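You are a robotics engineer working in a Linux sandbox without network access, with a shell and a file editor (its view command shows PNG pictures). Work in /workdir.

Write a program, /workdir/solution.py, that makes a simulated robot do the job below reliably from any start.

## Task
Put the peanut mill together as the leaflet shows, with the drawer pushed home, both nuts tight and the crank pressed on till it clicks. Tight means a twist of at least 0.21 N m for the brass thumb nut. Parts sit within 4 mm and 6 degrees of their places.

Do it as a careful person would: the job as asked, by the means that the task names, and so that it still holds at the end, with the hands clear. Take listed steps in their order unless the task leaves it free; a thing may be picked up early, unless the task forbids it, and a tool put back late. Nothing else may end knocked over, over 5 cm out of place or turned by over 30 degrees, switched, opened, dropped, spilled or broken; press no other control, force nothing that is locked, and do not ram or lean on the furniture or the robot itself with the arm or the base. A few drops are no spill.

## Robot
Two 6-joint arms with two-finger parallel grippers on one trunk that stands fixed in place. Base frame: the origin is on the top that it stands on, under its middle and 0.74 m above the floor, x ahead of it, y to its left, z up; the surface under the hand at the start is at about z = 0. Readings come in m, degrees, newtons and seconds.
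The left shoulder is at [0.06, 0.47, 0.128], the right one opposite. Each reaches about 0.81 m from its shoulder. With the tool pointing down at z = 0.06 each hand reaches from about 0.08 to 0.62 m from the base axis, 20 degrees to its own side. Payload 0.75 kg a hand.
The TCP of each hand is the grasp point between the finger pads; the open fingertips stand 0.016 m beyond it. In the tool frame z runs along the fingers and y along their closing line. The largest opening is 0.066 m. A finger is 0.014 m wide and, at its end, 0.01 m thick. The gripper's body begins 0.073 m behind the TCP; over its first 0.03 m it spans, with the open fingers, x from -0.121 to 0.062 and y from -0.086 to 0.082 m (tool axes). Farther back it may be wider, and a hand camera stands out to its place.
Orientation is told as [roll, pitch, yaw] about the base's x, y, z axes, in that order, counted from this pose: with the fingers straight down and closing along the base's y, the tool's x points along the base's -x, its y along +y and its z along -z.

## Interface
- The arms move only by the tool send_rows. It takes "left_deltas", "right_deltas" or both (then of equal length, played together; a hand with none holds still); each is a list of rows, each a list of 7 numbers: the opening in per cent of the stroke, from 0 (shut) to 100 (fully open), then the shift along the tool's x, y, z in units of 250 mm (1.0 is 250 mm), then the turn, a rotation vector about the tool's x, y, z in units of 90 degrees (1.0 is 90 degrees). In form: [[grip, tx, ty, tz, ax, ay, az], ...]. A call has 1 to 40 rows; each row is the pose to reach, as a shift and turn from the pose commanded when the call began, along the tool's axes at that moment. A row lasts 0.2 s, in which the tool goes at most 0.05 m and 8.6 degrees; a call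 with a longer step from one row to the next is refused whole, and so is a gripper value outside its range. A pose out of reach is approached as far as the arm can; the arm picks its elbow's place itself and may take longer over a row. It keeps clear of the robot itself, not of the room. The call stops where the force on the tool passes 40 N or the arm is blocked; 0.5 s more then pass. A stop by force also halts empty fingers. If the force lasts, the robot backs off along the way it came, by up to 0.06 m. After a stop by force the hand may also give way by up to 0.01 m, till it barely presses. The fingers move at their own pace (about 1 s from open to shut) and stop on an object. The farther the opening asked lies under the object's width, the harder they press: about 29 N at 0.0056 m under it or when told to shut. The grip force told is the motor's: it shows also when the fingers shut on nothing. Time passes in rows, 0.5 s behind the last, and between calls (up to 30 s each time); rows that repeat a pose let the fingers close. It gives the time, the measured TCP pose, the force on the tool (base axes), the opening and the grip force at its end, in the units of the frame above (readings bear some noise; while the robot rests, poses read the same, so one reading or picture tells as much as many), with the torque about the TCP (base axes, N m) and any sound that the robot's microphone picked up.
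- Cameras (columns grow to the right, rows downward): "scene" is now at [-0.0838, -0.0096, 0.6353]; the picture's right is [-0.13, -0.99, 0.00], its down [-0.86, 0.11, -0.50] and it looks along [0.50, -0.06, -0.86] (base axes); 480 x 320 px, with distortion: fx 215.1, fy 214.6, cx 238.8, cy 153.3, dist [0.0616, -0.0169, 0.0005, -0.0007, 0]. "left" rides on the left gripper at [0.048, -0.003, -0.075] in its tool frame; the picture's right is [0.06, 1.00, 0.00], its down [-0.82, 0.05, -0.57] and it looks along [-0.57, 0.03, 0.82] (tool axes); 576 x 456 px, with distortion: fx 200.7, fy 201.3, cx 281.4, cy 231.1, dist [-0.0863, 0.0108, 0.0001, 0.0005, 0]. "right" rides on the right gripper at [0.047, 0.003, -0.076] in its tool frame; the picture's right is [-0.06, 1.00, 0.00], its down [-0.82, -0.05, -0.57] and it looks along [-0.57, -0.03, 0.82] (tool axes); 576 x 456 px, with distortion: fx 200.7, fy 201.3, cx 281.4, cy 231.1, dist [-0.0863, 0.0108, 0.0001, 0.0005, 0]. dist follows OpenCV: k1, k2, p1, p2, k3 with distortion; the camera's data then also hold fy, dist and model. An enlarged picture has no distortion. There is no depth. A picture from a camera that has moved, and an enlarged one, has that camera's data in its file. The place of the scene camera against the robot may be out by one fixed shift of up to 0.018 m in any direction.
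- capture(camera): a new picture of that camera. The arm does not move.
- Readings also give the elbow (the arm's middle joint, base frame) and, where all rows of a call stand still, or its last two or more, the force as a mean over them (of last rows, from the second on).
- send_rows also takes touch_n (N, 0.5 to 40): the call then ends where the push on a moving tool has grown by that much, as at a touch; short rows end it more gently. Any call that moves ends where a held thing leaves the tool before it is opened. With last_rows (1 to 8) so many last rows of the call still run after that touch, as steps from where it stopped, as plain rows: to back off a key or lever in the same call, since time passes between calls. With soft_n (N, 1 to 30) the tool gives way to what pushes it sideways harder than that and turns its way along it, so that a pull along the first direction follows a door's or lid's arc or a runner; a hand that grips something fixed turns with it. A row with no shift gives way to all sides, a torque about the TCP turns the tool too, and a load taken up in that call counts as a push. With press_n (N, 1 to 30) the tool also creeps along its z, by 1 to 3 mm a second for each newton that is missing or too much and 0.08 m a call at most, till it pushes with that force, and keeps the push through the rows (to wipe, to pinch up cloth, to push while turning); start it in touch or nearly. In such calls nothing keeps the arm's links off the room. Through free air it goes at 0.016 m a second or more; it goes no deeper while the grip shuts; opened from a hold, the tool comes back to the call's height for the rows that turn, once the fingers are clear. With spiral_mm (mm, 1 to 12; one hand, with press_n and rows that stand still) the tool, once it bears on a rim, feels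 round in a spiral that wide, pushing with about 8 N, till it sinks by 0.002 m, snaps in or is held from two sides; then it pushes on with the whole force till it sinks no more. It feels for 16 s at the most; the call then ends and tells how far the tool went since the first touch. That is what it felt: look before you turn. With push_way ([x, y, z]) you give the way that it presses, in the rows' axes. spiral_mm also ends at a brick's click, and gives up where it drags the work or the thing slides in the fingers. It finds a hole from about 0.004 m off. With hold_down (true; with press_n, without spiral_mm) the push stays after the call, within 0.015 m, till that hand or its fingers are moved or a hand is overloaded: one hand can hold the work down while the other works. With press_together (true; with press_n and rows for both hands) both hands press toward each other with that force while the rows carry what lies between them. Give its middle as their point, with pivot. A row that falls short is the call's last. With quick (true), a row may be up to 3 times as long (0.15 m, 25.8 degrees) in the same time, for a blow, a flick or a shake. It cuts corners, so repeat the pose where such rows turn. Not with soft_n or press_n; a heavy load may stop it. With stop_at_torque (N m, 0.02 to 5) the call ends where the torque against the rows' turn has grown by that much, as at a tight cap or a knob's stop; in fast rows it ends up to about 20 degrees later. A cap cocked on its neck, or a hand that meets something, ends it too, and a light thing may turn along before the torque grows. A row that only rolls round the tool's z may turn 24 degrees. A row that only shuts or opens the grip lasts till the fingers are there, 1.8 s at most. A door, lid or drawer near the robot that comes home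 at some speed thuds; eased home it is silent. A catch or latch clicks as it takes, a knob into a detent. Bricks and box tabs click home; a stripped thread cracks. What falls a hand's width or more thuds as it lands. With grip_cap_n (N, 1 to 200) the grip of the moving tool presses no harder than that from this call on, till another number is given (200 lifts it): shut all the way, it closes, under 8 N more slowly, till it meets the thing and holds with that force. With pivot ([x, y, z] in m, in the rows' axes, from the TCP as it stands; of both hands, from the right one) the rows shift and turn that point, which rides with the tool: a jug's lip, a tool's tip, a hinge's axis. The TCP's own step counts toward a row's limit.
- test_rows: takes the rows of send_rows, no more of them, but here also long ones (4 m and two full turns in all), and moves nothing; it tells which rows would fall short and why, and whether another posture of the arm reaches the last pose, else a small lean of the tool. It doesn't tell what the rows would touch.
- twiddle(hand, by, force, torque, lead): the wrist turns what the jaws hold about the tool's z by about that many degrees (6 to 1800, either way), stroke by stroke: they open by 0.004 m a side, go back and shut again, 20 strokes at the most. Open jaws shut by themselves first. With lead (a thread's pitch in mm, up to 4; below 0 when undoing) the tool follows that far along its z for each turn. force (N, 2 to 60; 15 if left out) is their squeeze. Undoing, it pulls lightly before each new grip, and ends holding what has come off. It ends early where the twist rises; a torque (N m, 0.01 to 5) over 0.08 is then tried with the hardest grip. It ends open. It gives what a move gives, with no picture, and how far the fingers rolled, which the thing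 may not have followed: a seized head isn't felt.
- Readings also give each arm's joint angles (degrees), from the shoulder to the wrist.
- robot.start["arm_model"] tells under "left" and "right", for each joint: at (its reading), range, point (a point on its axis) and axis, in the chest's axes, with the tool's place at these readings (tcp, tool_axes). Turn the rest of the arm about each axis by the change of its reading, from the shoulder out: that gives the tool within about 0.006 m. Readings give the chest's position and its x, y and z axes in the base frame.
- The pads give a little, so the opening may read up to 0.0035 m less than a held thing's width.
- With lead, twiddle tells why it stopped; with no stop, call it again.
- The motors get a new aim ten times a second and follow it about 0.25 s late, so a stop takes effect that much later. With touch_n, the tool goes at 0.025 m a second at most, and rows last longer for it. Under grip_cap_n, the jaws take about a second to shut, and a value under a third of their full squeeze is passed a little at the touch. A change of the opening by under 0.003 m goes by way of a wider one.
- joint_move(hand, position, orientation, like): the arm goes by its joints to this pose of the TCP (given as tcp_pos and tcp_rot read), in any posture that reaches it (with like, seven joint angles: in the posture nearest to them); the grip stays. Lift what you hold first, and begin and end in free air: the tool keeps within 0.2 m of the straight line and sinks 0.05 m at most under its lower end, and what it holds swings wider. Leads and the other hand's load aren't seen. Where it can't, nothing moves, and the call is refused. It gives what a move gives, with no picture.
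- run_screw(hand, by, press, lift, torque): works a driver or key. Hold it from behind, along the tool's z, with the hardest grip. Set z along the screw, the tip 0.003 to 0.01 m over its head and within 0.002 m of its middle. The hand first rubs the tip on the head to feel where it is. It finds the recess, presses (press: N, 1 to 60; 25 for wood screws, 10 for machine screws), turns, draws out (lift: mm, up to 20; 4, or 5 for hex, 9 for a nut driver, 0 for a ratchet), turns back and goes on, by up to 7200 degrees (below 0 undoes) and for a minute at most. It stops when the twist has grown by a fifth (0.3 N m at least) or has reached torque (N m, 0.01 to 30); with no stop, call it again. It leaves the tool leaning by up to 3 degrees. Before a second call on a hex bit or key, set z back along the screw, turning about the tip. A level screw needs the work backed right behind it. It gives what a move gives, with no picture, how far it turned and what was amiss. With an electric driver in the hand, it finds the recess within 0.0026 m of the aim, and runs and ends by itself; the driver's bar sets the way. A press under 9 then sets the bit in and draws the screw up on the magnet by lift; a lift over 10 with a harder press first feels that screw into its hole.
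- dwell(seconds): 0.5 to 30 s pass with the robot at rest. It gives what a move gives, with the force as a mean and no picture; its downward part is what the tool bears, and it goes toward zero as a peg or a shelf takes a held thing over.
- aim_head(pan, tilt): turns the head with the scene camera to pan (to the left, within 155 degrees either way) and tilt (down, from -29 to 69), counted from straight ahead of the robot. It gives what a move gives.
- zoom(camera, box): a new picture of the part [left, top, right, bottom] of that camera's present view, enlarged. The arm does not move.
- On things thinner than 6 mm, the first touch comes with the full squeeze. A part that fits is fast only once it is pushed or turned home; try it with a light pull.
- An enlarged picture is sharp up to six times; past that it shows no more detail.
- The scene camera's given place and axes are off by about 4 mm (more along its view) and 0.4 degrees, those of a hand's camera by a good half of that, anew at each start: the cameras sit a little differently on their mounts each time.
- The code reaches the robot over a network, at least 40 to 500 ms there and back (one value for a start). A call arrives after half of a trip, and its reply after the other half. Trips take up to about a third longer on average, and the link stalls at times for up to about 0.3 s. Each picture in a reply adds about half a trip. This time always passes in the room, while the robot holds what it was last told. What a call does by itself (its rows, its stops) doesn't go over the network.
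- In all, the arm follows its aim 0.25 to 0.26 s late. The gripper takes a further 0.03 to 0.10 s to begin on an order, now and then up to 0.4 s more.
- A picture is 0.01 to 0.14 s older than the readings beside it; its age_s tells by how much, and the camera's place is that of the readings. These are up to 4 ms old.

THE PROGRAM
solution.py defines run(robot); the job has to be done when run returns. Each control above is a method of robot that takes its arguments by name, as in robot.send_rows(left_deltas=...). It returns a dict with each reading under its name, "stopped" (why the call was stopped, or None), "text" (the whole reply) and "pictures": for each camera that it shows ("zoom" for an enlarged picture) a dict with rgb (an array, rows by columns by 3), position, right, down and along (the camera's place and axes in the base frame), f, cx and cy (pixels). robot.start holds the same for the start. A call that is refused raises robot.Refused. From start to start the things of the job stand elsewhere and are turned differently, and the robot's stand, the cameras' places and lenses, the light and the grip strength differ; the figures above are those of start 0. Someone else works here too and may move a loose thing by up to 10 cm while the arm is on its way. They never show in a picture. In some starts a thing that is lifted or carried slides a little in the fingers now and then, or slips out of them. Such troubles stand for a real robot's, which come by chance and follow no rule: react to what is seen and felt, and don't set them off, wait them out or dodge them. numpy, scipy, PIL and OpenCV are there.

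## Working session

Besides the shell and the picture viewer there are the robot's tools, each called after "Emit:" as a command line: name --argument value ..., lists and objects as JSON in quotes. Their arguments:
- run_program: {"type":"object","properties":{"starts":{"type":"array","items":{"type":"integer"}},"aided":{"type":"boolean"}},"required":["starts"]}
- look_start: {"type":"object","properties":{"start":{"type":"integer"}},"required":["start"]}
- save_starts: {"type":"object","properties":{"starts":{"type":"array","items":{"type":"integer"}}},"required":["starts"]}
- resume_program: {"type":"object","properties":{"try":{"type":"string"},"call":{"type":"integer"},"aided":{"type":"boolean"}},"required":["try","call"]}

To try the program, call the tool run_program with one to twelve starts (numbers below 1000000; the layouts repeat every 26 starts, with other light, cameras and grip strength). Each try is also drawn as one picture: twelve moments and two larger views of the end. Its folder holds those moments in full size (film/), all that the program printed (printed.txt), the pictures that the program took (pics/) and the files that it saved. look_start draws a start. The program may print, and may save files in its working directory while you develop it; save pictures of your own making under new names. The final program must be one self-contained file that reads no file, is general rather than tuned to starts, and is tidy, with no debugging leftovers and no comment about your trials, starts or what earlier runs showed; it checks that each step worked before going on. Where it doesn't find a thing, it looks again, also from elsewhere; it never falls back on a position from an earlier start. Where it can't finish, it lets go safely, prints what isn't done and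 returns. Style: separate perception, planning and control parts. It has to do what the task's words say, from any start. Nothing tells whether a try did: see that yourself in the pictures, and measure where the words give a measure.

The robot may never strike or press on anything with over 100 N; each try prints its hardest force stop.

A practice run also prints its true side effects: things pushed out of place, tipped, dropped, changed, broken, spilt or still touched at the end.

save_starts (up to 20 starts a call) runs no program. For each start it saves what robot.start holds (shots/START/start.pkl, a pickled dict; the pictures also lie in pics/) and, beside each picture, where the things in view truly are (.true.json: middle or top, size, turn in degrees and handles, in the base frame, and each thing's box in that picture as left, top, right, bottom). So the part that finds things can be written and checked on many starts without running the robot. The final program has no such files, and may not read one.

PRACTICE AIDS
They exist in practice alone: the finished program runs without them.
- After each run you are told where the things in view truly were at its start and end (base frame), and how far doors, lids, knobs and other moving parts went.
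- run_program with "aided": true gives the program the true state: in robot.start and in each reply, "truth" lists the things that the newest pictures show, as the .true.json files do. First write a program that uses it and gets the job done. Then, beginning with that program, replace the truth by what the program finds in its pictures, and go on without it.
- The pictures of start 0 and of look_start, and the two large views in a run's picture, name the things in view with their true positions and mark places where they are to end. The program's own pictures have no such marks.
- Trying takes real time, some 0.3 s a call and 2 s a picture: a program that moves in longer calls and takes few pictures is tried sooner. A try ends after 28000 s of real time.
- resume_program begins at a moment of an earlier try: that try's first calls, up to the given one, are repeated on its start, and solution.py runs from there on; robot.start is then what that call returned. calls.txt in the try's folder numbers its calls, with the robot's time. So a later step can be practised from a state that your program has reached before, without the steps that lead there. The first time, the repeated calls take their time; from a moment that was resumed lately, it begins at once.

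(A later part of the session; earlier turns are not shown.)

Emit:
run_program --starts '[13,14,15,16]'

```text
start 13: the program ran to its end; ended at 926 s after 277 calls; force stops 0; side effects: none; picture: runs/055_start13/film.png
truly, at the start (base frame, m): peanut mill body middle [0.225, 0.033, 0.063], turned -90.0 degrees; mill drawer middle [0.246, 0.306, 0.027], turned -81.0 degrees; grinding ring middle [0.052, -0.17, 0.015], turned -90.0 degrees; grinding spindle middle [0.15, -0.32, 0.063], turned -90.0 degrees; mill hopper middle [0.25, -0.23, 0.032], turned -90.0 degrees; hopper cover middle [0.15, -0.2, 0.017], turned -90.0 degrees; brass thumb nut middle [0.126, 0.32, 0.013], turned -81.0 degrees; brass thumb nut middle [0.136, 0.257, 0.013], turned -81.0 degrees; mill crank middle [0.06, -0.287, 0.031], turned -90.0 degrees; finished pastry roll middle [0.465, 0.44, 0.014], turned -87.0 degrees; small brown tray middle [0.495, 0.44, 0.011], turned -90.0 degrees; finished pastry roll middle [0.523, 0.44, 0.014], turned -94.0 degrees; large pastry sheet middle [0.444, -0.42, 0.016]; blue pastry board middle [0.48, -0.42, 0.008], turned -90.0 degrees; mill parts tray middle [0.15, -0.24, 0.017], turned -90.0 degrees; drawer tray middle [0.215, 0.302, 0.007], turned -81.0 degrees
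truly, at the end (base frame, m): peanut mill body middle [0.225, 0.033, 0.063], turned -90.0 degrees; mill drawer middle [0.213, 0.035, 0.037], turned -90.0 degrees; grinding ring middle [0.235, 0.033, 0.085], turned -19.0 degrees; grinding spindle middle [0.235, 0.034, 0.135], turned 41.0 degrees; mill hopper middle [0.236, 0.033, 0.124], turned -90.0 degrees; hopper cover middle [0.234, 0.034, 0.158], turned -19.0 degrees; brass thumb nut middle [0.236, -0.049, 0.11], turned 115.0 degrees; brass thumb nut middle [0.235, 0.115, 0.11], turned -155.0 degrees; mill crank middle [0.234, -0.002, 0.207], turned -89.0 degrees; drawer tray middle [0.215, 0.301, 0.007], turned -81.0 degrees; large pastry sheet middle [0.444, -0.42, 0.016]; finished pastry roll middle [0.465, 0.44, 0.014], turned -87.0 degrees; blue pastry board middle [0.48, -0.42, 0.008], turned -90.0 degrees; small brown tray middle [0.495, 0.44, 0.011], turned -90.0 degrees; mill parts tray middle [0.15, -0.24, 0.017], turned -90.0 degrees; finished pastry roll middle [0.523, 0.44, 0.014], turned -94.0 degrees
The mill is put together.

start 14: the program ran to its end; ended at 2416 s after 575 calls; force stops 0; side effects: none; picture: runs/055_start14/film.png
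truly, at the start (base frame, m): peanut mill body middle [0.215, 0.056, 0.063], turned -102.0 degrees; mill drawer middle [0.206, 0.276, 0.027], turned -93.0 degrees; grinding ring middle [0.052, -0.17, 0.015], turned -90.0 degrees; grinding spindle middle [0.15, -0.32, 0.063], turned -90.0 degrees; mill hopper middle [0.25, -0.23, 0.032], turned -90.0 degrees; hopper cover middle [0.15, -0.2, 0.017], turned -90.0 degrees; brass thumb nut middle [0.091, 0.314, 0.013], turned -93.0 degrees; brass thumb nut middle [0.087, 0.25, 0.013], turned -93.0 degrees; mill crank middle [0.06, -0.287, 0.031], turned -90.0 degrees; peanut mill leaflet middle [0.47, 0.072, 0.133], turned -82.0 degrees; mill parts tray middle [0.15, -0.24, 0.017], turned -90.0 degrees; drawer tray middle [0.174, 0.277, 0.007], turned -93.0 degrees; large pastry sheet middle [0.444, -0.42, 0.016]; blue pastry board middle [0.48, -0.42, 0.008], turned -90.0 degrees
truly, at the end (base frame, m): peanut mill body middle [0.215, 0.056, 0.063], turned -102.0 degrees; mill drawer middle [0.203, 0.06, 0.037], turned -102.0 degrees; grinding ring middle [0.224, 0.053, 0.085], turned -24.0 degrees; grinding spindle middle [0.225, 0.054, 0.135], turned 43.0 degrees; mill hopper middle [0.225, 0.055, 0.124], turned -102.0 degrees; hopper cover middle [0.225, 0.054, 0.158], turned -23.0 degrees; brass thumb nut middle [0.207, -0.026, 0.11], turned 83.0 degrees; brass thumb nut middle [0.242, 0.134, 0.11], turned -178.0 degrees; mill crank middle [0.083, -0.209, 0.018], turned -121.0 degrees; large pastry sheet middle [0.444, -0.42, 0.016]; finished pastry roll middle [0.465, 0.44, 0.014], turned -87.0 degrees; drawer tray middle [0.174, 0.277, 0.007], turned -93.0 degrees; blue pastry board middle [0.48, -0.42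, 0.008], turned -90.0 degrees; mill parts tray middle [0.152, -0.217, 0.017], turned -90.0 degrees; small brown tray middle [0.495, 0.44, 0.011], turned -90.0 degrees; finished pastry roll middle [0.523, 0.44, 0.014], turned -94.0 degrees
Stopped: the crank is not to be seen. Not fitted: crank

start 15: the program ran to its end; ended at 907 s after 294 calls; force stops 0; side effects: none; picture: runs/055_start15/film.png
truly, at the start (base frame, m): peanut mill body middle [0.227, 0.074, 0.063], turned -87.0 degrees; mill drawer middle [0.208, 0.287, 0.027], turned -92.0 degrees; grinding ring middle [0.059, -0.158, 0.015], turned -85.0 degrees; grinding spindle middle [0.169, -0.3, 0.063], turned -85.0 degrees; mill hopper middle [0.261, -0.202, 0.032], turned -85.0 degrees; hopper cover middle [0.159, -0.18, 0.017], turned -85.0 degrees; brass thumb nut middle [0.092, 0.323, 0.013], turned -92.0 degrees; brass thumb nut middle [0.089, 0.259, 0.013], turned -92.0 degrees; mill crank middle [0.077, -0.274, 0.031], turned -85.0 degrees; peanut mill leaflet middle [0.507, 0.084, 0.133], turned -90.0 degrees; mill parts tray middle [0.163, -0.22, 0.017], turned -85.0 degrees; large pastry sheet middle [0.444, -0.42, 0.016]; drawer tray middle [0.176, 0.288, 0.007], turned -92.0 degrees; blue pastry board middle [0.48, -0.42, 0.008], turned -90.0 degrees
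truly, at the end (base frame, m): peanut mill body middle [0.228, 0.074, 0.063], turned -87.0 degrees; mill drawer middle [0.215, 0.075, 0.037], turned -87.0 degrees; grinding ring middle [0.237, 0.074, 0.085], turned -13.0 degrees; grinding spindle middle [0.238, 0.075, 0.135], turned -149.0 degrees; mill hopper middle [0.238, 0.075, 0.124], turned -87.0 degrees; hopper cover middle [0.238, 0.076, 0.158], turned -13.0 degrees; brass thumb nut middle [0.241, -0.007, 0.11], turned 6.0 degrees; brass thumb nut middle [0.234, 0.156, 0.11], turned -170.0 degrees; mill crank middle [0.24, 0.039, 0.207], turned -86.0 degrees; large pastry sheet middle [0.444, -0.42, 0.016]; finished pastry roll middle [0.464, 0.44, 0.014], turned -87.0 degrees; drawer tray middle [0.176, 0.288, 0.007], turned -92.0 degrees; blue pastry board middle [0.48, -0.42, 0.008], turned -90.0 degrees; small brown tray middle [0.495, 0.44, 0.011], turned -90.0 degrees; mill parts tray middle [0.163, -0.22, 0.017], turned -85.0 degrees; finished pastry roll middle [0.522, 0.44, 0.014], turned -94.0 degrees
The mill is put together.

start 16: the program ran to its end; ended at 949 s after 289 calls; force stops 0; side effects: none; picture: runs/055_start16/film.png
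truly, at the start (base frame, m): peanut mill body middle [0.24, 0.046, 0.063], turned -102.0 degrees; mill drawer middle [0.173, 0.311, 0.027], turned -83.0 degrees; grinding ring middle [0.064, -0.168, 0.015], turned -99.0 degrees; grinding spindle middle [0.138, -0.331, 0.063], turned -99.0 degrees; mill hopper middle [0.251, -0.257, 0.032], turned -99.0 degrees; hopper cover middle [0.156, -0.212, 0.017], turned -99.0 degrees; brass thumb nut middle [0.053, 0.328, 0.013], turned -83.0 degrees; brass thumb nut middle [0.06, 0.265, 0.013], turned -83.0 degrees; mill crank middle [0.054, -0.285, 0.031], turned -99.0 degrees; peanut mill leaflet middle [0.462, 0.088, 0.133], turned -88.0 degrees; large pastry sheet middle [0.444, -0.42, 0.016]; blue pastry board middle [0.48, -0.42, 0.008], turned -90.0 degrees; mill parts tray middle [0.15, -0.252, 0.017], turned -99.0 degrees; drawer tray middle [0.141, 0.307, 0.007], turned -83.0 degrees
truly, at the end (base frame, m): peanut mill body middle [0.24, 0.046, 0.063], turned -102.0 degrees; mill drawer middle [0.228, 0.05, 0.037], turned -102.0 degrees; grinding ring middle [0.249, 0.045, 0.085], turned -31.0 degrees; grinding spindle middle [0.249, 0.043, 0.135], turned 45.0 degrees; mill hopper middle [0.25, 0.044, 0.124], turned -102.0 degrees; hopper cover middle [0.249, 0.044, 0.158], turned -30.0 degrees; brass thumb nut middle [0.232, -0.036, 0.11], turned 80.0 degrees; brass thumb nut middle [0.267, 0.124, 0.11], turned -172.0 degrees; mill crank middle [0.241, 0.008, 0.206], turned -103.0 degrees; large pastry sheet middle [0.444, -0.42, 0.016]; finished pastry roll middle [0.464, 0.44, 0.014], turned -87.0 degrees; drawer tray middle [0.141, 0.307, 0.007], turned -83.0 degrees; blue pastry board middle [0.48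, -0.42, 0.008], turned -90.0 degrees; mill parts tray middle [0.15, -0.252, 0.017], turned -99.0 degrees; small brown tray middle [0.495, 0.44, 0.011], turned -90.0 degrees; finished pastry roll middle [0.522, 0.44, 0.014], turned -94.0 degrees
The mill is put together.
```

View /workdir/runs/055_start14/film.png

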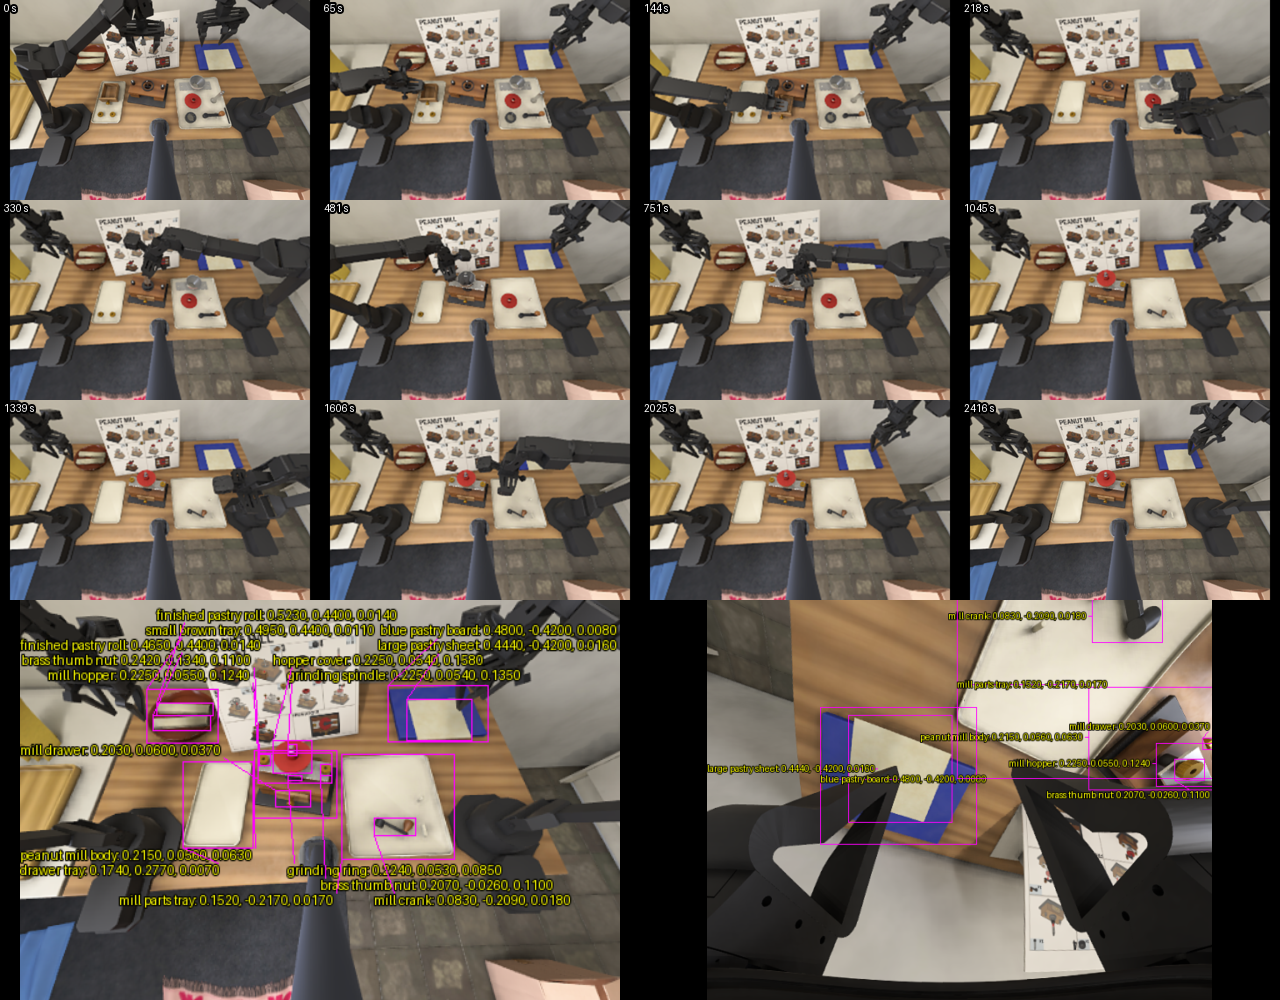

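```bash
cd /workdir; awk '{printf "%s:%s%s ", $1,$2,substr($4,1,1)}' runs/055_start14/calls.txt | cut -d' ' -f240-580 | fold -w 220; ls runs/055_start14 runs/055_start14/film; ls runs/055_start14/pics | grep png | tail -n +85 | tr '\n' ' '
```

```text
240:851.0s 241:855.0s 242:857.0s 243:861.9s 244:863.9s 245:865.7s 246:867.4s 247:869.4s 248:871.0s 249:873.6s 250:874.8s 251:877.0s 252:877.1z 253:888.8s 254:890.8s 255:890.9z 256:895.7s 257:896.9s 258:897.0z 259:900.7s 
260:902.1s 261:904.1s 262:912.3s 263:913.7s 264:913.8z 265:917.6z 266:921.7s 267:921.8z 268:923.5z 269:927.3s 270:927.4z 271:929.0z 272:933.1s 273:933.2z 274:935.1z 275:939.2s 276:939.3z 277:942.5z 278:946.7s 279:948.9s 
280:950.7s 281:950.8z 282:952.4z 283:955.2s 284:957.5s 285:957.6z 286:965.0s 287:966.5s 288:966.5z 289:972.5s 290:972.5z 291:975.3s 292:976.5s 293:977.7s 294:979.1s 295:981.4s 296:985.0s 297:986.2s 298:987.4s 299:991.5s 
300:993.0s 301:993.0z 302:993.2z 303:1010.6z 304:1010.7z 305:1030.7s 306:1032.1s 307:1032.2z 308:1043.5s 309:1044.8s 310:1047.8s 311:1049.2s 312:1049.3z 313:1057.8s 314:1059.2s 315:1059.3z 316:1062.5z 317:1096.2s 318:109
7.8s 319:1097.9z 320:1109.5s 321:1111.0s 322:1111.1z 323:1140.9s 324:1142.3s 325:1142.4z 326:1149.7s 327:1151.1s 328:1151.2z 329:1155.9s 330:1157.3s 331:1157.4z 332:1192.6s 333:1194.4s 334:1194.5z 335:1208.1s 336:1209.5s
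 337:1209.6z 338:1221.6s 339:1223.0s 340:1223.1z 341:1229.5s 342:1230.9s 343:1231.0z 344:1235.2s 345:1238.0s 346:1239.5s 347:1239.5z 348:1239.7z 349:1251.6z 350:1251.7z 351:1271.4s 352:1272.9s 353:1273.0z 354:1284.1s 355
:1285.5s 356:1288.4s 357:1289.8s 358:1289.9z 359:1298.9s 360:1300.4s 361:1300.5z 362:1305.5z 363:1339.1s 364:1340.6s 365:1340.7z 366:1352.2s 367:1353.7s 368:1353.8z 369:1377.2s 370:1378.7s 371:1378.8z 372:1397.2s 373:139
8.6s 374:1398.7z 375:1405.2s 376:1406.6s 377:1406.7z 378:1441.9s 379:1443.7s 380:1443.8z 381:1461.3s 382:1462.7s 383:1462.8z 384:1475.0s 385:1476.4s 386:1476.5z 387:1482.7s 388:1484.1s 389:1484.2z 390:1488.4s 391:1491.3s
 392:1492.7s 393:1492.8z 394:1492.9z 395:1506.7z 396:1506.8z 397:1524.8s 398:1526.2s 399:1526.3z 400:1536.7s 401:1538.1s 402:1541.0s 403:1542.4s 404:1542.5z 405:1553.8s 406:1555.2s 407:1555.4z 408:1560.2z 409:1593.8s 410
:1595.2s 411:1595.3z 412:1606.2s 413:1607.7s 414:1607.8z 415:1637.7s 416:1639.1s 417:1639.2z 418:1650.4s 419:1651.8s 420:1651.9z 421:1658.4s 422:1659.8s 423:1659.9z 424:1695.2s 425:1697.0s 426:1697.1z 427:1712.8s 428:171
4.2s 429:1714.3z 430:1726.0s 431:1727.4s 432:1727.5z 433:1734.2s 434:1735.6s 435:1735.7z 436:1738.3s 437:1741.2s 438:1742.6s 439:1742.7z 440:1742.8z 441:1757.0z 442:1757.1z 443:1769.2s 444:1770.6s 445:1770.7z 446:1778.3s
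 447:1779.7s 448:1782.6s 449:1784.0s 450:1784.1z 451:1793.7s 452:1795.1s 453:1795.2z 454:1800.6z 455:1834.2s 456:1835.7s 457:1835.8z 458:1848.2s 459:1849.7s 460:1849.8z 461:1866.6s 462:1868.0s 463:1868.1z 464:1875.2s 465
:1876.6s 466:1876.7z 467:1882.2s 468:1883.6s 469:1883.7z 470:1918.9s 471:1920.7s 472:1920.8z 473:1940.2s 474:1941.6s 475:1941.7z 476:1953.7s 477:1955.1s 478:1955.2z 479:1959.5s 480:1960.9s 481:1961.0z 482:1964.9s 483:196
9.4s 484:1970.8s 485:1970.9z 486:1971.0z 487:1980.5z 488:1980.7z 489:1995.6s 490:1997.0s 491:1997.1z 492:2008.2s 493:2009.6s 494:2012.5s 495:2013.9s 496:2014.0z 497:2025.0s 498:2026.4s 499:2026.5z 500:2031.1z 501:2064.7s
 502:2066.2s 503:2066.2z 504:2075.4s 505:2076.8s 506:2077.0z 507:2104.2s 508:2105.6s 509:2105.7z 510:2109.9s 511:2111.3s 512:2111.4z 513:2117.2s 514:2118.6s 515:2118.7z 516:2153.9s 517:2155.8s 518:2155.9z 519:2171.7s 520
:2173.1s 521:2173.2z 522:2184.7s 523:2186.1s 524:2186.2z 525:2193.3s 526:2194.7s 527:2194.8z 528:2198.9s 529:2201.8s 530:2203.2s 531:2203.3z 532:2203.4z 533:2220.6z 534:2220.8z 535:2236.8s 536:2238.2s 537:2238.3z 538:224
7.0s 539:2248.4s 540:2251.3s 541:2252.7s 542:2252.8z 543:2261.1s 544:2262.5s 545:2262.6z 546:2266.1z 547:2299.8s 548:2301.2s 549:2301.3z 550:2308.6s 551:2310.0s 552:2310.1z 553:2324.6s 554:2325.9s 555:2326.0z 556:2330.0s
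 557:2331.4s 558:2331.5z 559:2336.7s 560:2338.1s 561:2338.2z 562:2373.4s 563:2375.4s 564:2375.5z 565:2386.2s 566:2387.6s 567:2387.7z 568:2396.8s 569:2398.2s 570:2398.3z 571:2402.9s 572:2404.3s 573:2404.4z 574:2414.6s 575
:2416.0s 
runs/055_start14:
calls.txt
film
film.png
pics
printed.txt
solution.py

runs/055_start14/film:
00_0s.png
01_65s.png
02_144s.png
03_218s.png
04_330s.png
05_481s.png
06_751s.png
07_1045s.png
08_1339s.png
09_1606s.png
10_2025s.png
11_2416s.png
326_zoom.png 329_zoom.png 332_zoom.png 334_zoom.png 346_zoom.png 347_zoom.png 348_zoom.png 349_zoom.png 352_zoom.png 358_zoom.png 361_zoom.png 362_zoom.png 365_zoom.png 369_zoom.png 372_zoom.png 375_zoom.png 378_zoom.png 382_zoom.png 385_zoom.png 388_zoom.png 391_zoom.png 395_zoom.png 396_zoom.png 397_zoom.png 398_zoom.png 402_zoom.png 407_zoom.png 410_zoom.png 411_zoom.png 415_zoom.png 418_zoom.png 421_zoom.png 424_zoom.png 427_zoom.png 431_zoom.png 434_zoom.png 437_zoom.png 440_zoom.png 444_zoom.png 445_zoom.png 446_zoom.png 447_zoom.png 451_zoom.png 456_zoom.png 459_zoom.png 460_zoom.png 463_zoom.png 467_zoom.png 470_zoom.png 473_zoom.png 476_zoom.png 480_zoom.png 483_zoom.png 486_zoom.png 489_zoom.png 493_zoom.png 494_zoom.png 495_zoom.png 496_zoom.png 499_zoom.png 504_zoom.png 508_zoom.png 509_zoom.png 512_zoom.png 515_zoom.png 518_zoom.png 521_zoom.png 524_zoom.png 528_zoom.png 531_zoom.png 534_zoom.png 537_zoom.png 541_zoom.png 542_zoom.png 543_zoom.png 544_zoom.png 547_zoom.png 552_zoom.png 556_zoom.png 557_zoom.png 560_zoom.png 563_zoom.png 566_zoom.png 569_zoom.png 572_zoom.png 576_zoom.png 579_zoom.png 582_zoom.png 585_zoom.png 589_zoom.png 590_zoom.png 591_zoom.png 592_zoom.png 595_zoom.png 600_zoom.png 603_zoom.png 604_zoom.png 608_zoom.png 611_zoom.png 614_zoom.png 617_zoom.png 620_zoom.png 623_zoom.png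 626_zoom.png 629_zoom.png 632_zoom.png 
```

```bash
cd /workdir; ls; ls runs | tail -8; wc -l solution.py dev/*.py; diff <(cat solution.py) <(cat dev_bak10/solution.py 2>/dev/null) | head -3; ls dev_bak10 | head -40
```

```text
dev
dev_bak1
dev_bak10
dev_bak2
dev_bak3
dev_bak4
dev_bak5
dev_bak6
dev_bak7
dev_bak8
dev_bak9
lg
mont.py
pics
runs
shots
solution.py
start0
053_start81
053_start90
054_start86
054_start90
055_start13
055_start14
055_start15
055_start16
  2244 solution.py
   177 dev/arm.py
    36 dev/base0.py
   104 dev/belief.py
    13 dev/build.py
    42 dev/bundle.py
    27 dev/cal_body.py
    34 dev/cal_dr.py
    47 dev/cal_fing.py
    42 dev/cal_parts.py
    43 dev/calib.py
   137 dev/devtail.py
    67 dev/dry.py
    56 dev/dv.py
   263 dev/edges.py
    15 dev/fake.py
    85 dev/geo.py
    21 dev/head.py
   531 dev/job.py
    58 dev/kin.py
    35 dev/link.py
    50 dev/mat.py
    35 dev/off.py
   161 dev/parts.py
   213 dev/plan.py
   131 dev/search.py
   107 dev/shapes.py
   137 dev/sight.py
   143 dev/solids.py
     2 dev/sub.py
    15 dev/t_search.py
    31 dev/trial_drop.py
    51 dev/trial_rounds.py
    33 dev/trial_tight.py
    22 dev/trial_topple.py
  5208 total
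1,2244d0
< """Put the peanut mill together as its leaflet shows.
< 
arm.py
base0.py
belief.py
build.py
bundle.py
cal_body.py
cal_dr.py
cal_fing.py
cal_parts.py
calib.py
devtail.py
dry.py
dv.py
edges.py
fake.py
geo.py
head.py
job.py
kin.py
link.py
mat.py
off.py
parts.py
plan.py
search.py
shapes.py
sight.py
solids.py
sub.py
t_search.py
trial_drop.py
trial_rounds.py
trial_tight.py
trial_topple.py
```

```bash
cd /workdir; cat dev/job.py
```

```text
# ----------------------------------------------------------------------------
# The job
# ----------------------------------------------------------------------------
TRIES = 7
STROKE, FREE_STROKES, MOST_STROKES = 64.0, 34, 70
THREAD_START, DESCENT = 108 * MM, 1.25 * MM * STROKE / 360
TIGHT, TOO_TIGHT = 0.22, 0.45
SEEN_FROM_ABOVE = ("drawer", "hopper", "cover", "crank")
REST = {"left": Pose((0.30, 0.40, 0.24), tool_axes(-15)), "right": Pose((0.30, -0.36, 0.24), tool_axes(25))}
OVERVIEW = {"left": Pose((0.20, 0.22, 0.25), tool_axes(-50)), "right": Pose((0.20, -0.22, 0.25), tool_axes(50))}


class Job:
    def __init__(self, robot):
        self.link = Link(robot)
        self.belief = self.link.belief
        self.sight = Sight(self.link)
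        self.planner = Planner(self.sight)
        self.arms = {hand: Arm(self.link, hand) for hand in HANDS}
        self.grasp, self.taken_from, self.homes = None, None, {}
        self.calibrated, self.done = set(), []

    # Looking ----------------------------------------------------------------
    def survey(self, needed):
        """Find the mill and the loose parts from above. For what is needed, look again and through the hands."""
        loose = [name for name in SEARCH_ORDER if name not in self.done and not self.is_held(name)]
        missing = self.sight.take_stock("scene", loose)
        if missing:
            for hand in HANDS:
                self.rest(hand)
            missing = self.sight.take_stock("scene", missing)
        for hand in HANDS:
            if {"body", needed} & set(missing) and self.load(hand) is None:
                self.travel(hand, OVERVIEW[hand])
                missing = self.sight.take_stock(hand, missing, [hand])
                self.rest(hand)
        if "body" in missing:
            raise Trouble("the mill is not to be seen")

    def inspect(self, name):
        """Find out from close by how a part lies that may have fallen over."""
        for half in own_half_first(name):
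            for hand in HANDS:
                self.rest(hand)
            for suspects in self.sight.suspects(name, half)[:4]:
                self.use(half)
                self.arms[half].opening = FULL_GAP
                self.travel(half, self.planner.viewpoint(half, suspects[0].middle))
                if self.sight.tell_apart(half, name, suspects):
                    return

    def calibrate(self, hand):
        """Show the mill and the fingers to the hand's camera."""
        self.travel(hand, self.planner.viewpoint(hand, self.belief.pose("body").p))
        tips = self.belief.pose(hand)([(0, y, z) for y in (-0.045, 0.045) for z in (0, 0.02)])
        view = self.sight.picture(hand, np.r_[self.sight.thing("body").cloud(0.05), tips], 15 * MM)
        if not (self.sight.measure(view, hand) and self.sight.measure(view, "body", NUDGED)):
            raise Trouble("the mill is not where it was")

    def inspect_mill(self, name):
        """Look whether a part has come to rest on its way into the mill."""
        mill = self.belief.pose("body")
        self.sight.tell_apart("scene", name, [Thing(SHAPES[name].solids, mill * pose) for pose in way_in(name)], "body")

    def sees(self, hand, name, slack):
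        view = self.sight.picture(hand, self.sight.thing(name).cloud(0.02), 14 * MM, SHAPES[name].grain)
        return self.sight.measure(view, name, slack)

    def look_at(self, hand, name, slack=NUDGED):
        if not self.sees(hand, name, slack):
            self.belief.forget(name)
            raise Trouble(f"the {name} is not where it was")

    def look_at_work(self, hand, name):
        """Measure the held part against the mill, from the hand and, where it shows, from above."""
        seat, seen = SEATS[name], set()
        target = seat.place.p * vec(1, 1, 0)
        around = self.belief.pose("body")([target + vec(x, y, 73) * MM for x in (-50, 50) for y in (-50, 50)])
        points = np.r_[self.sight.thing(name).cloud(0.02), around]
        for camera in (hand, "scene") if name in SEEN_FROM_ABOVE else (hand,):
            if camera == "scene":
                points = np.r_[points, self.sight.thing("body").cloud(0.05)]
            view = self.sight.picture(camera, points, 8 * MM)
            for part, slack in (("body", NUDGED), *((guide, ROCKED) for guide in seat.guides), (name, SLIPPED)):
                if self.sight.measure(view, part, slack):
                    seen.add(part)
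        if name not in seen or len(seen) < 2:
            raise Trouble(f"the mill or the {name} is not to be seen")

    def check_seated(self, hand, name):
        """Look whether the part sits in its place; in case of doubt look from above as well."""
        seated = self.belief.pose("body") * Pose(SEATS[name].place.p, self.squared(name))
        self.belief.put(name, seated, spread(1.2, 1.5, 2), "body")
        for camera in (hand, "scene"):
            view = self.sight.picture(camera, self.sight.thing(name).cloud(0.02), 30 * MM if camera == hand else 0.07)
            self.sight.measure(view, "body")
            if self.sight.measure(view, name, SLIPPED) and self.is_seated(name):
                return
            self.rest(hand)
        raise Trouble(f"the {name} does not sit in its place")

    # What is known ----------------------------------------------------------
    def load(self, hand):
        return next((name for name in SEATS if self.belief.parent.get(name) == hand), None)

    def is_held(self, name):
        return self.belief.parent.get(name) in HANDS

    def holding(self, hand, name):
        """The tool's pose in the frame of the part that it holds."""
        return self.belief.pose(name).inv() * self.belief.pose(hand)

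    def has_swung(self, hand, name):
        """Whether a held part has turned so far in the fingers that it has to be taken anew."""
        return np.linalg.norm(self.holding(hand, name).minus(self.grasp.tool)[3:]) > np.radians(12)

    def in_mill(self, name):
        return self.belief.pose("body").inv() * self.belief.pose(name)

    def level(self, name):
        return level_of(name, self.in_mill(name))

    def squared(self, name):
        """The nearest turn in the mill's frame at which the part fits its place."""
        yaw, period = self.in_mill(name).yaw, SHAPES[name].period
        return about(EZ, yaw - wrap(yaw, period) if period else yaw)

    def is_seated(self, name):
        miss = self.in_mill(name).minus(Pose(SEATS[name].place.p, self.squared(name)))
        return np.linalg.norm(miss[:3]) < SEATS[name].leeway and np.linalg.norm(miss[3:]) < np.radians(5)

    def has_entered(self, name):
        """Whether the part has been let go somewhere along its way in."""
        return (not self.is_held(name) and off_line(name, self.in_mill(name)) < 6 * MM
                and self.level(name) < SEATS[name].entries[-1] + 1 * MM)

    # Moving -----------------------------------------------------------------
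    def travel(self, hand, goal):
        arm = self.arms[hand]
        arm.follow(self.planner.route(hand, goal, max(arm.gap, arm.opening), self.load(hand)))
        arm.glide(goal, speed=0.07)

    def at_rest(self, hand):
        return np.linalg.norm(self.arms[hand].pose.p - REST[hand].p) < 0.05

    def rest(self, hand):
        if not self.at_rest(hand):
            self.travel(hand, REST[hand])

    def use(self, hand):
        """Get the other hand out of the way, and this one ready for work."""
        self.rest(HANDS[hand == "left"])
        if hand not in self.calibrated:
            self.calibrate(hand)
            self.calibrated.add(hand)

    def reach(self, hand, name, grasp):
        """Put the open fingers around a part."""
        arm = self.arms[hand]
        self.grasp, arm.opening = grasp, grasp.opening
        self.travel(hand, backed_off(self.belief.pose(name) * grasp.tool, grasp.standoff))
        self.planner.tried_grasps.append(self.belief.pose(name) * grasp.tool)
        self.look_at(hand, name)
        arm.settle(backed_off(self.belief.pose(name) * grasp.tool, 0.6 * grasp.standoff), 3 * MM)
        self.look_at(hand, name)
        goal = self.belief.pose(name) * grasp.tool
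        arm.glide(goal, speed=0.03, touching=True)
        if (goal.p - arm.pose.p) @ goal.R[:, 2] > 5 * MM:
            raise Trouble(f"the fingers do not get down to the {name}")
        if arm.is_pressing:
            arm.glide(backed_off(arm.pose, 1 * MM), speed=0.02, touching=True)
        else:
            arm.settle(goal, speed=0.03)

    def is_gripping(self, hand):
        return abs(self.arms[hand].gap - self.grasp.width) < 2.6 * MM

    def lift(self, hand, name, grasp):
        arm = self.arms[hand]
        self.reach(hand, name, grasp)
        arm.set_opening(0.0)
        if not self.is_gripping(hand):
            raise Trouble(f"the {name} is not in the fingers")
        self.planner.tried_grasps.clear()
        if self.belief.parent[name] is None:
            self.taken_from = self.belief.pose(name)
            self.homes.setdefault(name, self.taken_from.p)
        self.belief.put(name, self.belief.pose(name), spread(1.5, 2, 2), hand)
        arm.glide(arm.pose.shifted(30 * MM * EZ))

    def pick(self, hand, name, later_cost=lambda grasp: 0.0):
        """Lift a part in the least awkward way, unless the hand has it already."""
        if self.load(hand) != name:
            cost, grasp = self.planner.best_grasp(hand, name, self.belief.pose(name), later_cost)
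            if cost >= FORBIDDEN:
                raise Trouble(f"the {name} stands where it cannot be taken")
            self.lift(hand, name, grasp)

    def release(self, hand, name, onto=None):
        arm, grasp = self.arms[hand], self.grasp
        self.belief.put(name, self.belief.pose(name), spread(1.5, 1.5, 2), onto)
        arm.set_opening(min(grasp.opening, grasp.width + 16 * MM))
        arm.glide(backed_off(arm.pose, grasp.standoff), speed=0.05)

    def put_down(self, hand, name, place):
        arm = self.arms[hand]

        def tool(lift):
            return place.shifted(lift * EZ) * self.holding(hand, name)

        self.travel(hand, tool(30 * MM))
        self.sees(hand, name, SLIPPED)
        arm.glide(tool(12 * MM))
        for lift in vec(2, -2, -5, -8) * MM:
            arm.glide(tool(lift), speed=0.015, touching=True)
            if arm.pose.p[2] - tool(lift).p[2] > 1.5 * MM and lift < 0:
                break
        self.release(hand, name)

    def put_back(self, hand):
        """Put the held part down where it came from or, if it topples easily, on the bare table."""
        name, place = self.load(hand), self.taken_from
        if name == "spindle" or name in NUTS:
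            place = self.planner.meeting_place(name, hand, replace(self.grasp, tool=self.holding(hand, name)), hand)
        self.put_down(hand, name, place)

    def able_hand(self, name, liked):
        """The hand that holds the part or reaches it; the liked one if both do."""
        if self.is_held(name):
            return self.belief.parent[name]
        return min(HANDS, key=lambda hand: self.planner.best_grasp(hand, name, self.belief.pose(name))[0]
                   - AWKWARD * (hand == liked))

    def hand_over(self, name, taker):
        """Get a nut into a hand, held from straight above. If it stands badly for that, it is moved first."""
        for _ in range(3):
            giver = self.able_hand(name, taker)
            self.use(giver)
            self.pick(giver, name, lambda grasp: regrasp_cost(grasp) * (giver == taker))
            if giver == taker and not regrasp_cost(self.grasp):
                return
            self.put_down(giver, name, self.planner.meeting_place(name, giver, self.grasp, taker))
            self.rest(giver)
        raise Trouble(f"the {taker} hand cannot take the {name}")

    def choose_nuts(self):
        """The nuts are alike: the one that the left hand takes more easily becomes the near one."""
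        if all(self.belief.knows(name) and self.belief.parent[name] is None for name in NUTS):
            near, far = (self.planner.best_grasp("left", nut, self.belief.pose(nut), regrasp_cost)[0] for nut in NUTS)
            if far < near:
                self.belief.swap(*NUTS)

    def stand_up(self, name):
        hand, grasp, place = self.planner.way_to_right(name, [self.homes[part] for part in ROOM_LEFT_BY[name]])
        self.use(hand)
        self.lift(hand, name, grasp)
        self.put_down(hand, name, place)
        self.rest(hand)
        self.belief.forget(name)

    # Fitting ----------------------------------------------------------------
    def aiming(self, hand, name, azimuth):
        """A function for the tool's pose that has the held part upright over its seat, at a given level."""
        seat = SEATS[name]

        def tool(level, aside=(0, 0)):
            middle = self.in_mill("spindle")(EZ * 0.11) if "spindle" in seat.guides else seat.place.p
            place = self.belief.pose("body") * Pose(np.r_[middle[:2] + aside, level])
            return tool_for(place, self.holding(hand, name), azimuth)

        return tool

    def bring(self, hand, name, azimuth=None):
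        """Take a part and hold it over its seat. Returns the function that aims it."""
        seat, mill = SEATS[name], self.belief.pose("body")
        if azimuth is None and not SHAPES[name].period:
            azimuth = bearing(self.arms[hand].chain.shoulder, mill(seat.place.p))
        self.pick(hand, name, lambda grasp: 0.0 if azimuth is not None else sum(self.planner.strain(
            hand, (mill * seat.place).shifted(EZ * lift) * grasp.tool) for lift in (0, 0.23 - seat.place.p[2])))
        tool = self.aiming(hand, name, azimuth)
        self.travel(hand, tool(seat.hover))
        self.look_at_work(hand, name)
        if self.has_swung(hand, name):
            raise Trouble(f"the {name} has swung in the fingers")
        return tool

    def line_up(self, hand, name, tool, entry):
        """Bring the held part to just above the level at which it has to find its way."""
        arm = self.arms[hand]
        if self.level(name) > entry + 30 * MM:
            arm.glide(tool(entry + 20 * MM), speed=0.05)
        arm.glide(tool(min(self.level(name), entry + 16 * MM)), tool(entry + 5 * MM), speed=0.03)
        self.look_at_work(hand, name)

    def feed(self, hand, name, tool, goal, enough=3.5 * MM):
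        """Feed the held part in to that level. Where it catches, look again and feel around for the way."""
        arm = self.arms[hand]
        for radius in vec(0, 1.3, 2.0, 2.0, 2.8, 0) * MM:
            if radius:
                level = self.level(name) - 3 * MM
                circle = [radius * vec(np.cos(a), np.sin(a)) for a in np.linspace(0, 2 * np.pi, 9)]
                arm.glide(*[tool(level, aside) for aside in ((0, 0), *circle, (0, 0))], speed=0.01, touching=True)
            while self.level(name) > goal + enough:
                aim = max(goal, self.level(name) - 12 * MM)
                arm.glide(tool(self.level(name) - 1 * MM), tool(aim), speed=0.02, touching=True)
                if aim == goal or self.level(name) > aim + 3.5 * MM:
                    break
            self.look_at_work(hand, name)
            if self.level(name) < goal + enough:
                return
        way_out = np.linspace(self.level(name), SEATS[name].hover, 6)
        arm.glide(*[tool(level) for level in way_out], speed=0.03, touching=True)
        raise Trouble(f"the {name} does not find its way")

    # The steps --------------------------------------------------------------
    def fit_drawer(self, name, hand="left"):
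        self.use(hand)
        if not self.has_entered(name):
            self.insert_drawer(hand, name)
        self.push_drawer_home(hand, name)
        self.check_seated(hand, name)

    def insert_drawer(self, hand, name):
        arm, hover = self.arms[hand], SEATS[name].hover
        self.pick(hand, name, lambda grasp: self.planner.drawer_pitch(hand, grasp.tool)[0])
        pitch = self.planner.drawer_pitch(hand, self.holding(hand, name))[1]

        def tool(level, aside=(0, 0)):
            return self.belief.pose("body") * drawer_entry(level, pitch).shifted((0, *aside)) * self.holding(hand, name)

        self.travel(hand, tool(hover, (0, 20 * MM)))
        self.look_at_work(hand, name)
        arm.settle(tool(hover))
        self.look_at_work(hand, name)
        arm.settle(tool(4 * MM))
        self.feed(hand, name, tool, -12 * MM)
        self.feed(hand, name, tool, -50 * MM)
        arm.glide(tool(self.level(name), (0, -3.5 * MM)), speed=0.015, touching=True)
        self.release(hand, name, "body")

    def push_drawer_home(self, hand, name):
        """Push against the drawer's front with the fingers shut."""
        arm, home = self.arms[hand], SEATS[name].place

        def short():
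            return home.p[0] - self.in_mill(name).p[0]

        def tool(distance):
            return self.belief.pose("body") * drawer_push(distance, *way)

        way = self.planner.way_to_push(hand, short())
        arm.set_opening(0.0)
        self.travel(hand, tool(short() + 8 * MM).shifted(30 * MM * EZ))
        self.look_at(hand, name, SLIPPED)
        arm.settle(tool(short() + 7 * MM), 2 * MM)
        for distance in (short() / 2, 4 * MM, -12 * MM):
            arm.glide(tool(distance), speed=0.015, touching=True)
        self.belief.put(name, self.belief.pose("body") * home, SLIPPED, "body")
        arm.glide(tool(10 * MM))
        arm.glide(tool(10 * MM).shifted(45 * MM * EZ), speed=0.08)
        arm.set_opening(FULL_GAP)

    def stack(self, name):
        """Take a part and lower it onto the mill."""
        hand = self.able_hand(name, "right")
        self.use(hand)
        seat, tool = SEATS[name], self.bring(hand, name)
        for entry in seat.entries:
            if self.level(name) > entry + 7 * MM:
                self.line_up(hand, name, tool, entry)
            if entry > seat.place.p[2] + 10 * MM:
                self.feed(hand, name, tool, entry - 6 * MM)
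        self.feed(hand, name, tool, seat.place.p[2] - 1.5 * MM, enough=4.2 * MM)
        self.release(hand, name, "body")
        self.check_seated(hand, name)

    def fit_nut(self, name):
        side = np.sign(SEATS[name].place.p[1])
        hand, inward = "left" if side > 0 else "right", self.belief.pose("body").yaw - 90 * side
        if self.has_entered(name):
            self.use(hand)
            self.reach(hand, name, nut_grasp(inward - self.belief.pose(name).yaw))
        else:
            self.choose_nuts()
            self.hand_over(name, hand)
            tool = self.bring(hand, name, inward + STROKE / 2)
            self.line_up(hand, name, tool, SEATS[name].entries[0])
            self.feed(hand, name, tool, THREAD_START - 2.5 * MM, enough=3.6 * MM)
        self.screw(hand, name, side)
        self.release(hand, name, "body")
        self.check_seated(hand, name)

    def screw(self, hand, name, side):
        """Run the nut down in strokes that keep the fingers off the hopper.

        It is tight once it has twice withstood the twist. A last half stroke makes it as firm as the fingers can.
        """
        arm, seat = self.arms[hand], SEATS[name].place
        loose, light = self.grasp.width + 7 * MM, self.grasp.width - 3 * MM

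        def tool(strokes):
            height = max(seat.p[2], THREAD_START - strokes * DESCENT)
            return self.belief.pose("body") * Pose(np.r_[seat.p[:2], height]) * nut_grasp(-90 * side).tool

        def back():
            return -wrap(bearing(tool(0).R[:, 0], (0, 0)) + STROKE / 2 - bearing(arm.pose.R[:, 0], (0, 0))), loose

        made = 1 if self.load(hand) else max(1, round((THREAD_START - self.level(name)) / DESCENT))
        if self.load(hand):
            arm.roll(tool(0).shifted(-1.5 * MM * EZ), (STROKE, 0.0))
        self.belief.put(name, self.belief.pose("body") * seat.shifted(4 * MM * EZ), spread((0.5, 0.5, 4), 1, 2), "body")
        for strokes in range(min(made, FREE_STROKES - 3), FREE_STROKES, 3):
            arm.roll(tool(strokes + 1), back(), *[(STROKE, light), (-STROKE, loose)] * 3)
        proofs = 0
        for _ in range(FREE_STROKES, MOST_STROKES):
            proofs = proofs + 1 if arm.twist_until(TIGHT, STROKE) else 0
            if not self.is_gripping(hand):
                raise Trouble(f"the {name} has left its stud")
            arm.roll(tool(FREE_STROKES), back())
            if proofs == 2:
                arm.twist_until(TOO_TIGHT, STROKE / 2)
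                return
        raise Trouble(f"the {name} does not get tight")

    def fit_crank(self, name, hand="right"):
        self.use(hand)
        if not self.link.has_clicked:
            self.press_crank(hand, name)
        self.check_seated(hand, name)

    def press_crank(self, hand, name):
        arm, seat = self.arms[hand], SEATS[name]
        tool = self.bring(hand, name)
        self.line_up(hand, name, tool, seat.entries[0])
        self.feed(hand, name, tool, seat.entries[0] - 6 * MM)
        for beyond in vec(-2, 2, 5, 8, 12, 16) * MM:
            if not self.link.has_clicked:
                arm.glide(tool(seat.place.p[2] - beyond), speed=0.015, touching=True)
        arm.glide(tool(self.level(name) + 0.5 * MM), speed=0.015, touching=True)
        if not self.link.has_clicked:
            raise Trouble("the crank does not click")
        self.release(hand, name, "body")

    # The whole job ----------------------------------------------------------
    def recover(self, name, may_have_fallen):
        """Get the empty hands clear after a step has failed, and find out where things are."""
        for hand, arm in self.arms.items():
            if self.load(hand) and not self.is_gripping(hand):
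                self.belief.put(name, self.belief.pose(name), SLIPPED, "body")
                may_have_fallen = True
            if self.load(hand) and (not self.sees(hand, name, 9 * SLIPPED) or self.has_swung(hand, name)):
                self.put_back(hand)
                may_have_fallen = True
            if not self.load(hand) and not self.at_rest(hand):
                if arm.squeeze > 3:
                    arm.set_opening(min(arm.gap + 12 * MM, FULL_GAP))
                if arm.pose.p[2] < 0.22:
                    arm.glide(backed_off(arm.pose, 30 * MM), speed=0.25)
                self.rest(hand)
        if self.belief.knows(name) and not self.is_held(name) and not self.has_entered(name):
            self.belief.forget(name)
        self.locate(name, may_have_fallen)

    def locate(self, name, may_have_fallen=False):
        """Find a part; if it has fallen over, stand it up again."""
        for _ in range(4):
            self.survey(name)
            if not self.belief.knows(name):
                self.inspect_mill(name)
            if not self.belief.knows(name) or (may_have_fallen and self.belief.parent[name] is None):
                self.inspect(name)
            if not self.belief.knows(name):
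                raise Trouble(f"the {name} is not to be seen")
            if name not in HOLDS or self.is_held(name) or self.belief.pose(name).lean < FALLEN_OVER:
                return
            self.stand_up(name)
            may_have_fallen = True
        raise Trouble(f"the {name} does not stay upright")

    def attempt(self, step, name):
        for attempt in range(TRIES):
            try:
                if attempt:
                    self.recover(name, may_have_fallen=attempt > 1)
                elif not self.belief.knows(name):
                    self.locate(name)
                return step(name)
            except (Trouble, np.linalg.LinAlgError):
                if attempt == TRIES - 1:
                    raise

    def clear_away(self):
        """Put back what a hand still holds, and get the hands clear."""
        for hand, arm in self.arms.items():
            for _ in range(2):
                with suppress(Trouble):
                    if self.load(hand) and self.is_gripping(hand):
                        self.put_back(hand)
            with suppress(Trouble):
                if arm.squeeze > 3:
                    arm.set_opening(min(arm.gap + 12 * MM, FULL_GAP))
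                self.rest(hand)

    def out_of_place(self):
        """The parts in view that a last look from above does not find in their places."""
        for hand in HANDS:
            self.rest(hand)
        points = np.concatenate([self.sight.thing(name).cloud(0.05) for name in SHAPES])
        view = self.sight.picture("scene", points, 10 * MM)
        self.sight.measure(view, "body", NUDGED)
        return [name for name in SEEN_FROM_ABOVE
                if not (self.sight.measure(view, name, SLIPPED) and self.is_seated(name))]

    def assemble(self):
        steps = {"drawer": self.fit_drawer, "ring": self.stack, "spindle": self.stack, "hopper": self.stack,
                 "near nut": self.fit_nut, "far nut": self.fit_nut, "cover": self.stack, "crank": self.fit_crank}
        try:
            for name, step in steps.items():
                self.attempt(step, name)
                self.done.append(name)
                self.link.sounds = ""
            doubtful = self.out_of_place()
            print(f"Fitted, but not seen in place: {', '.join(doubtful)}" if doubtful else "The mill is put together.")
        except Exception as trouble:
            print(f"Stopped: {trouble}. Not fitted:", ", ".join(name for name in steps if name not in self.done))
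        finally:
            self.clear_away()


def run(robot):
    Job(robot).assemble()
```

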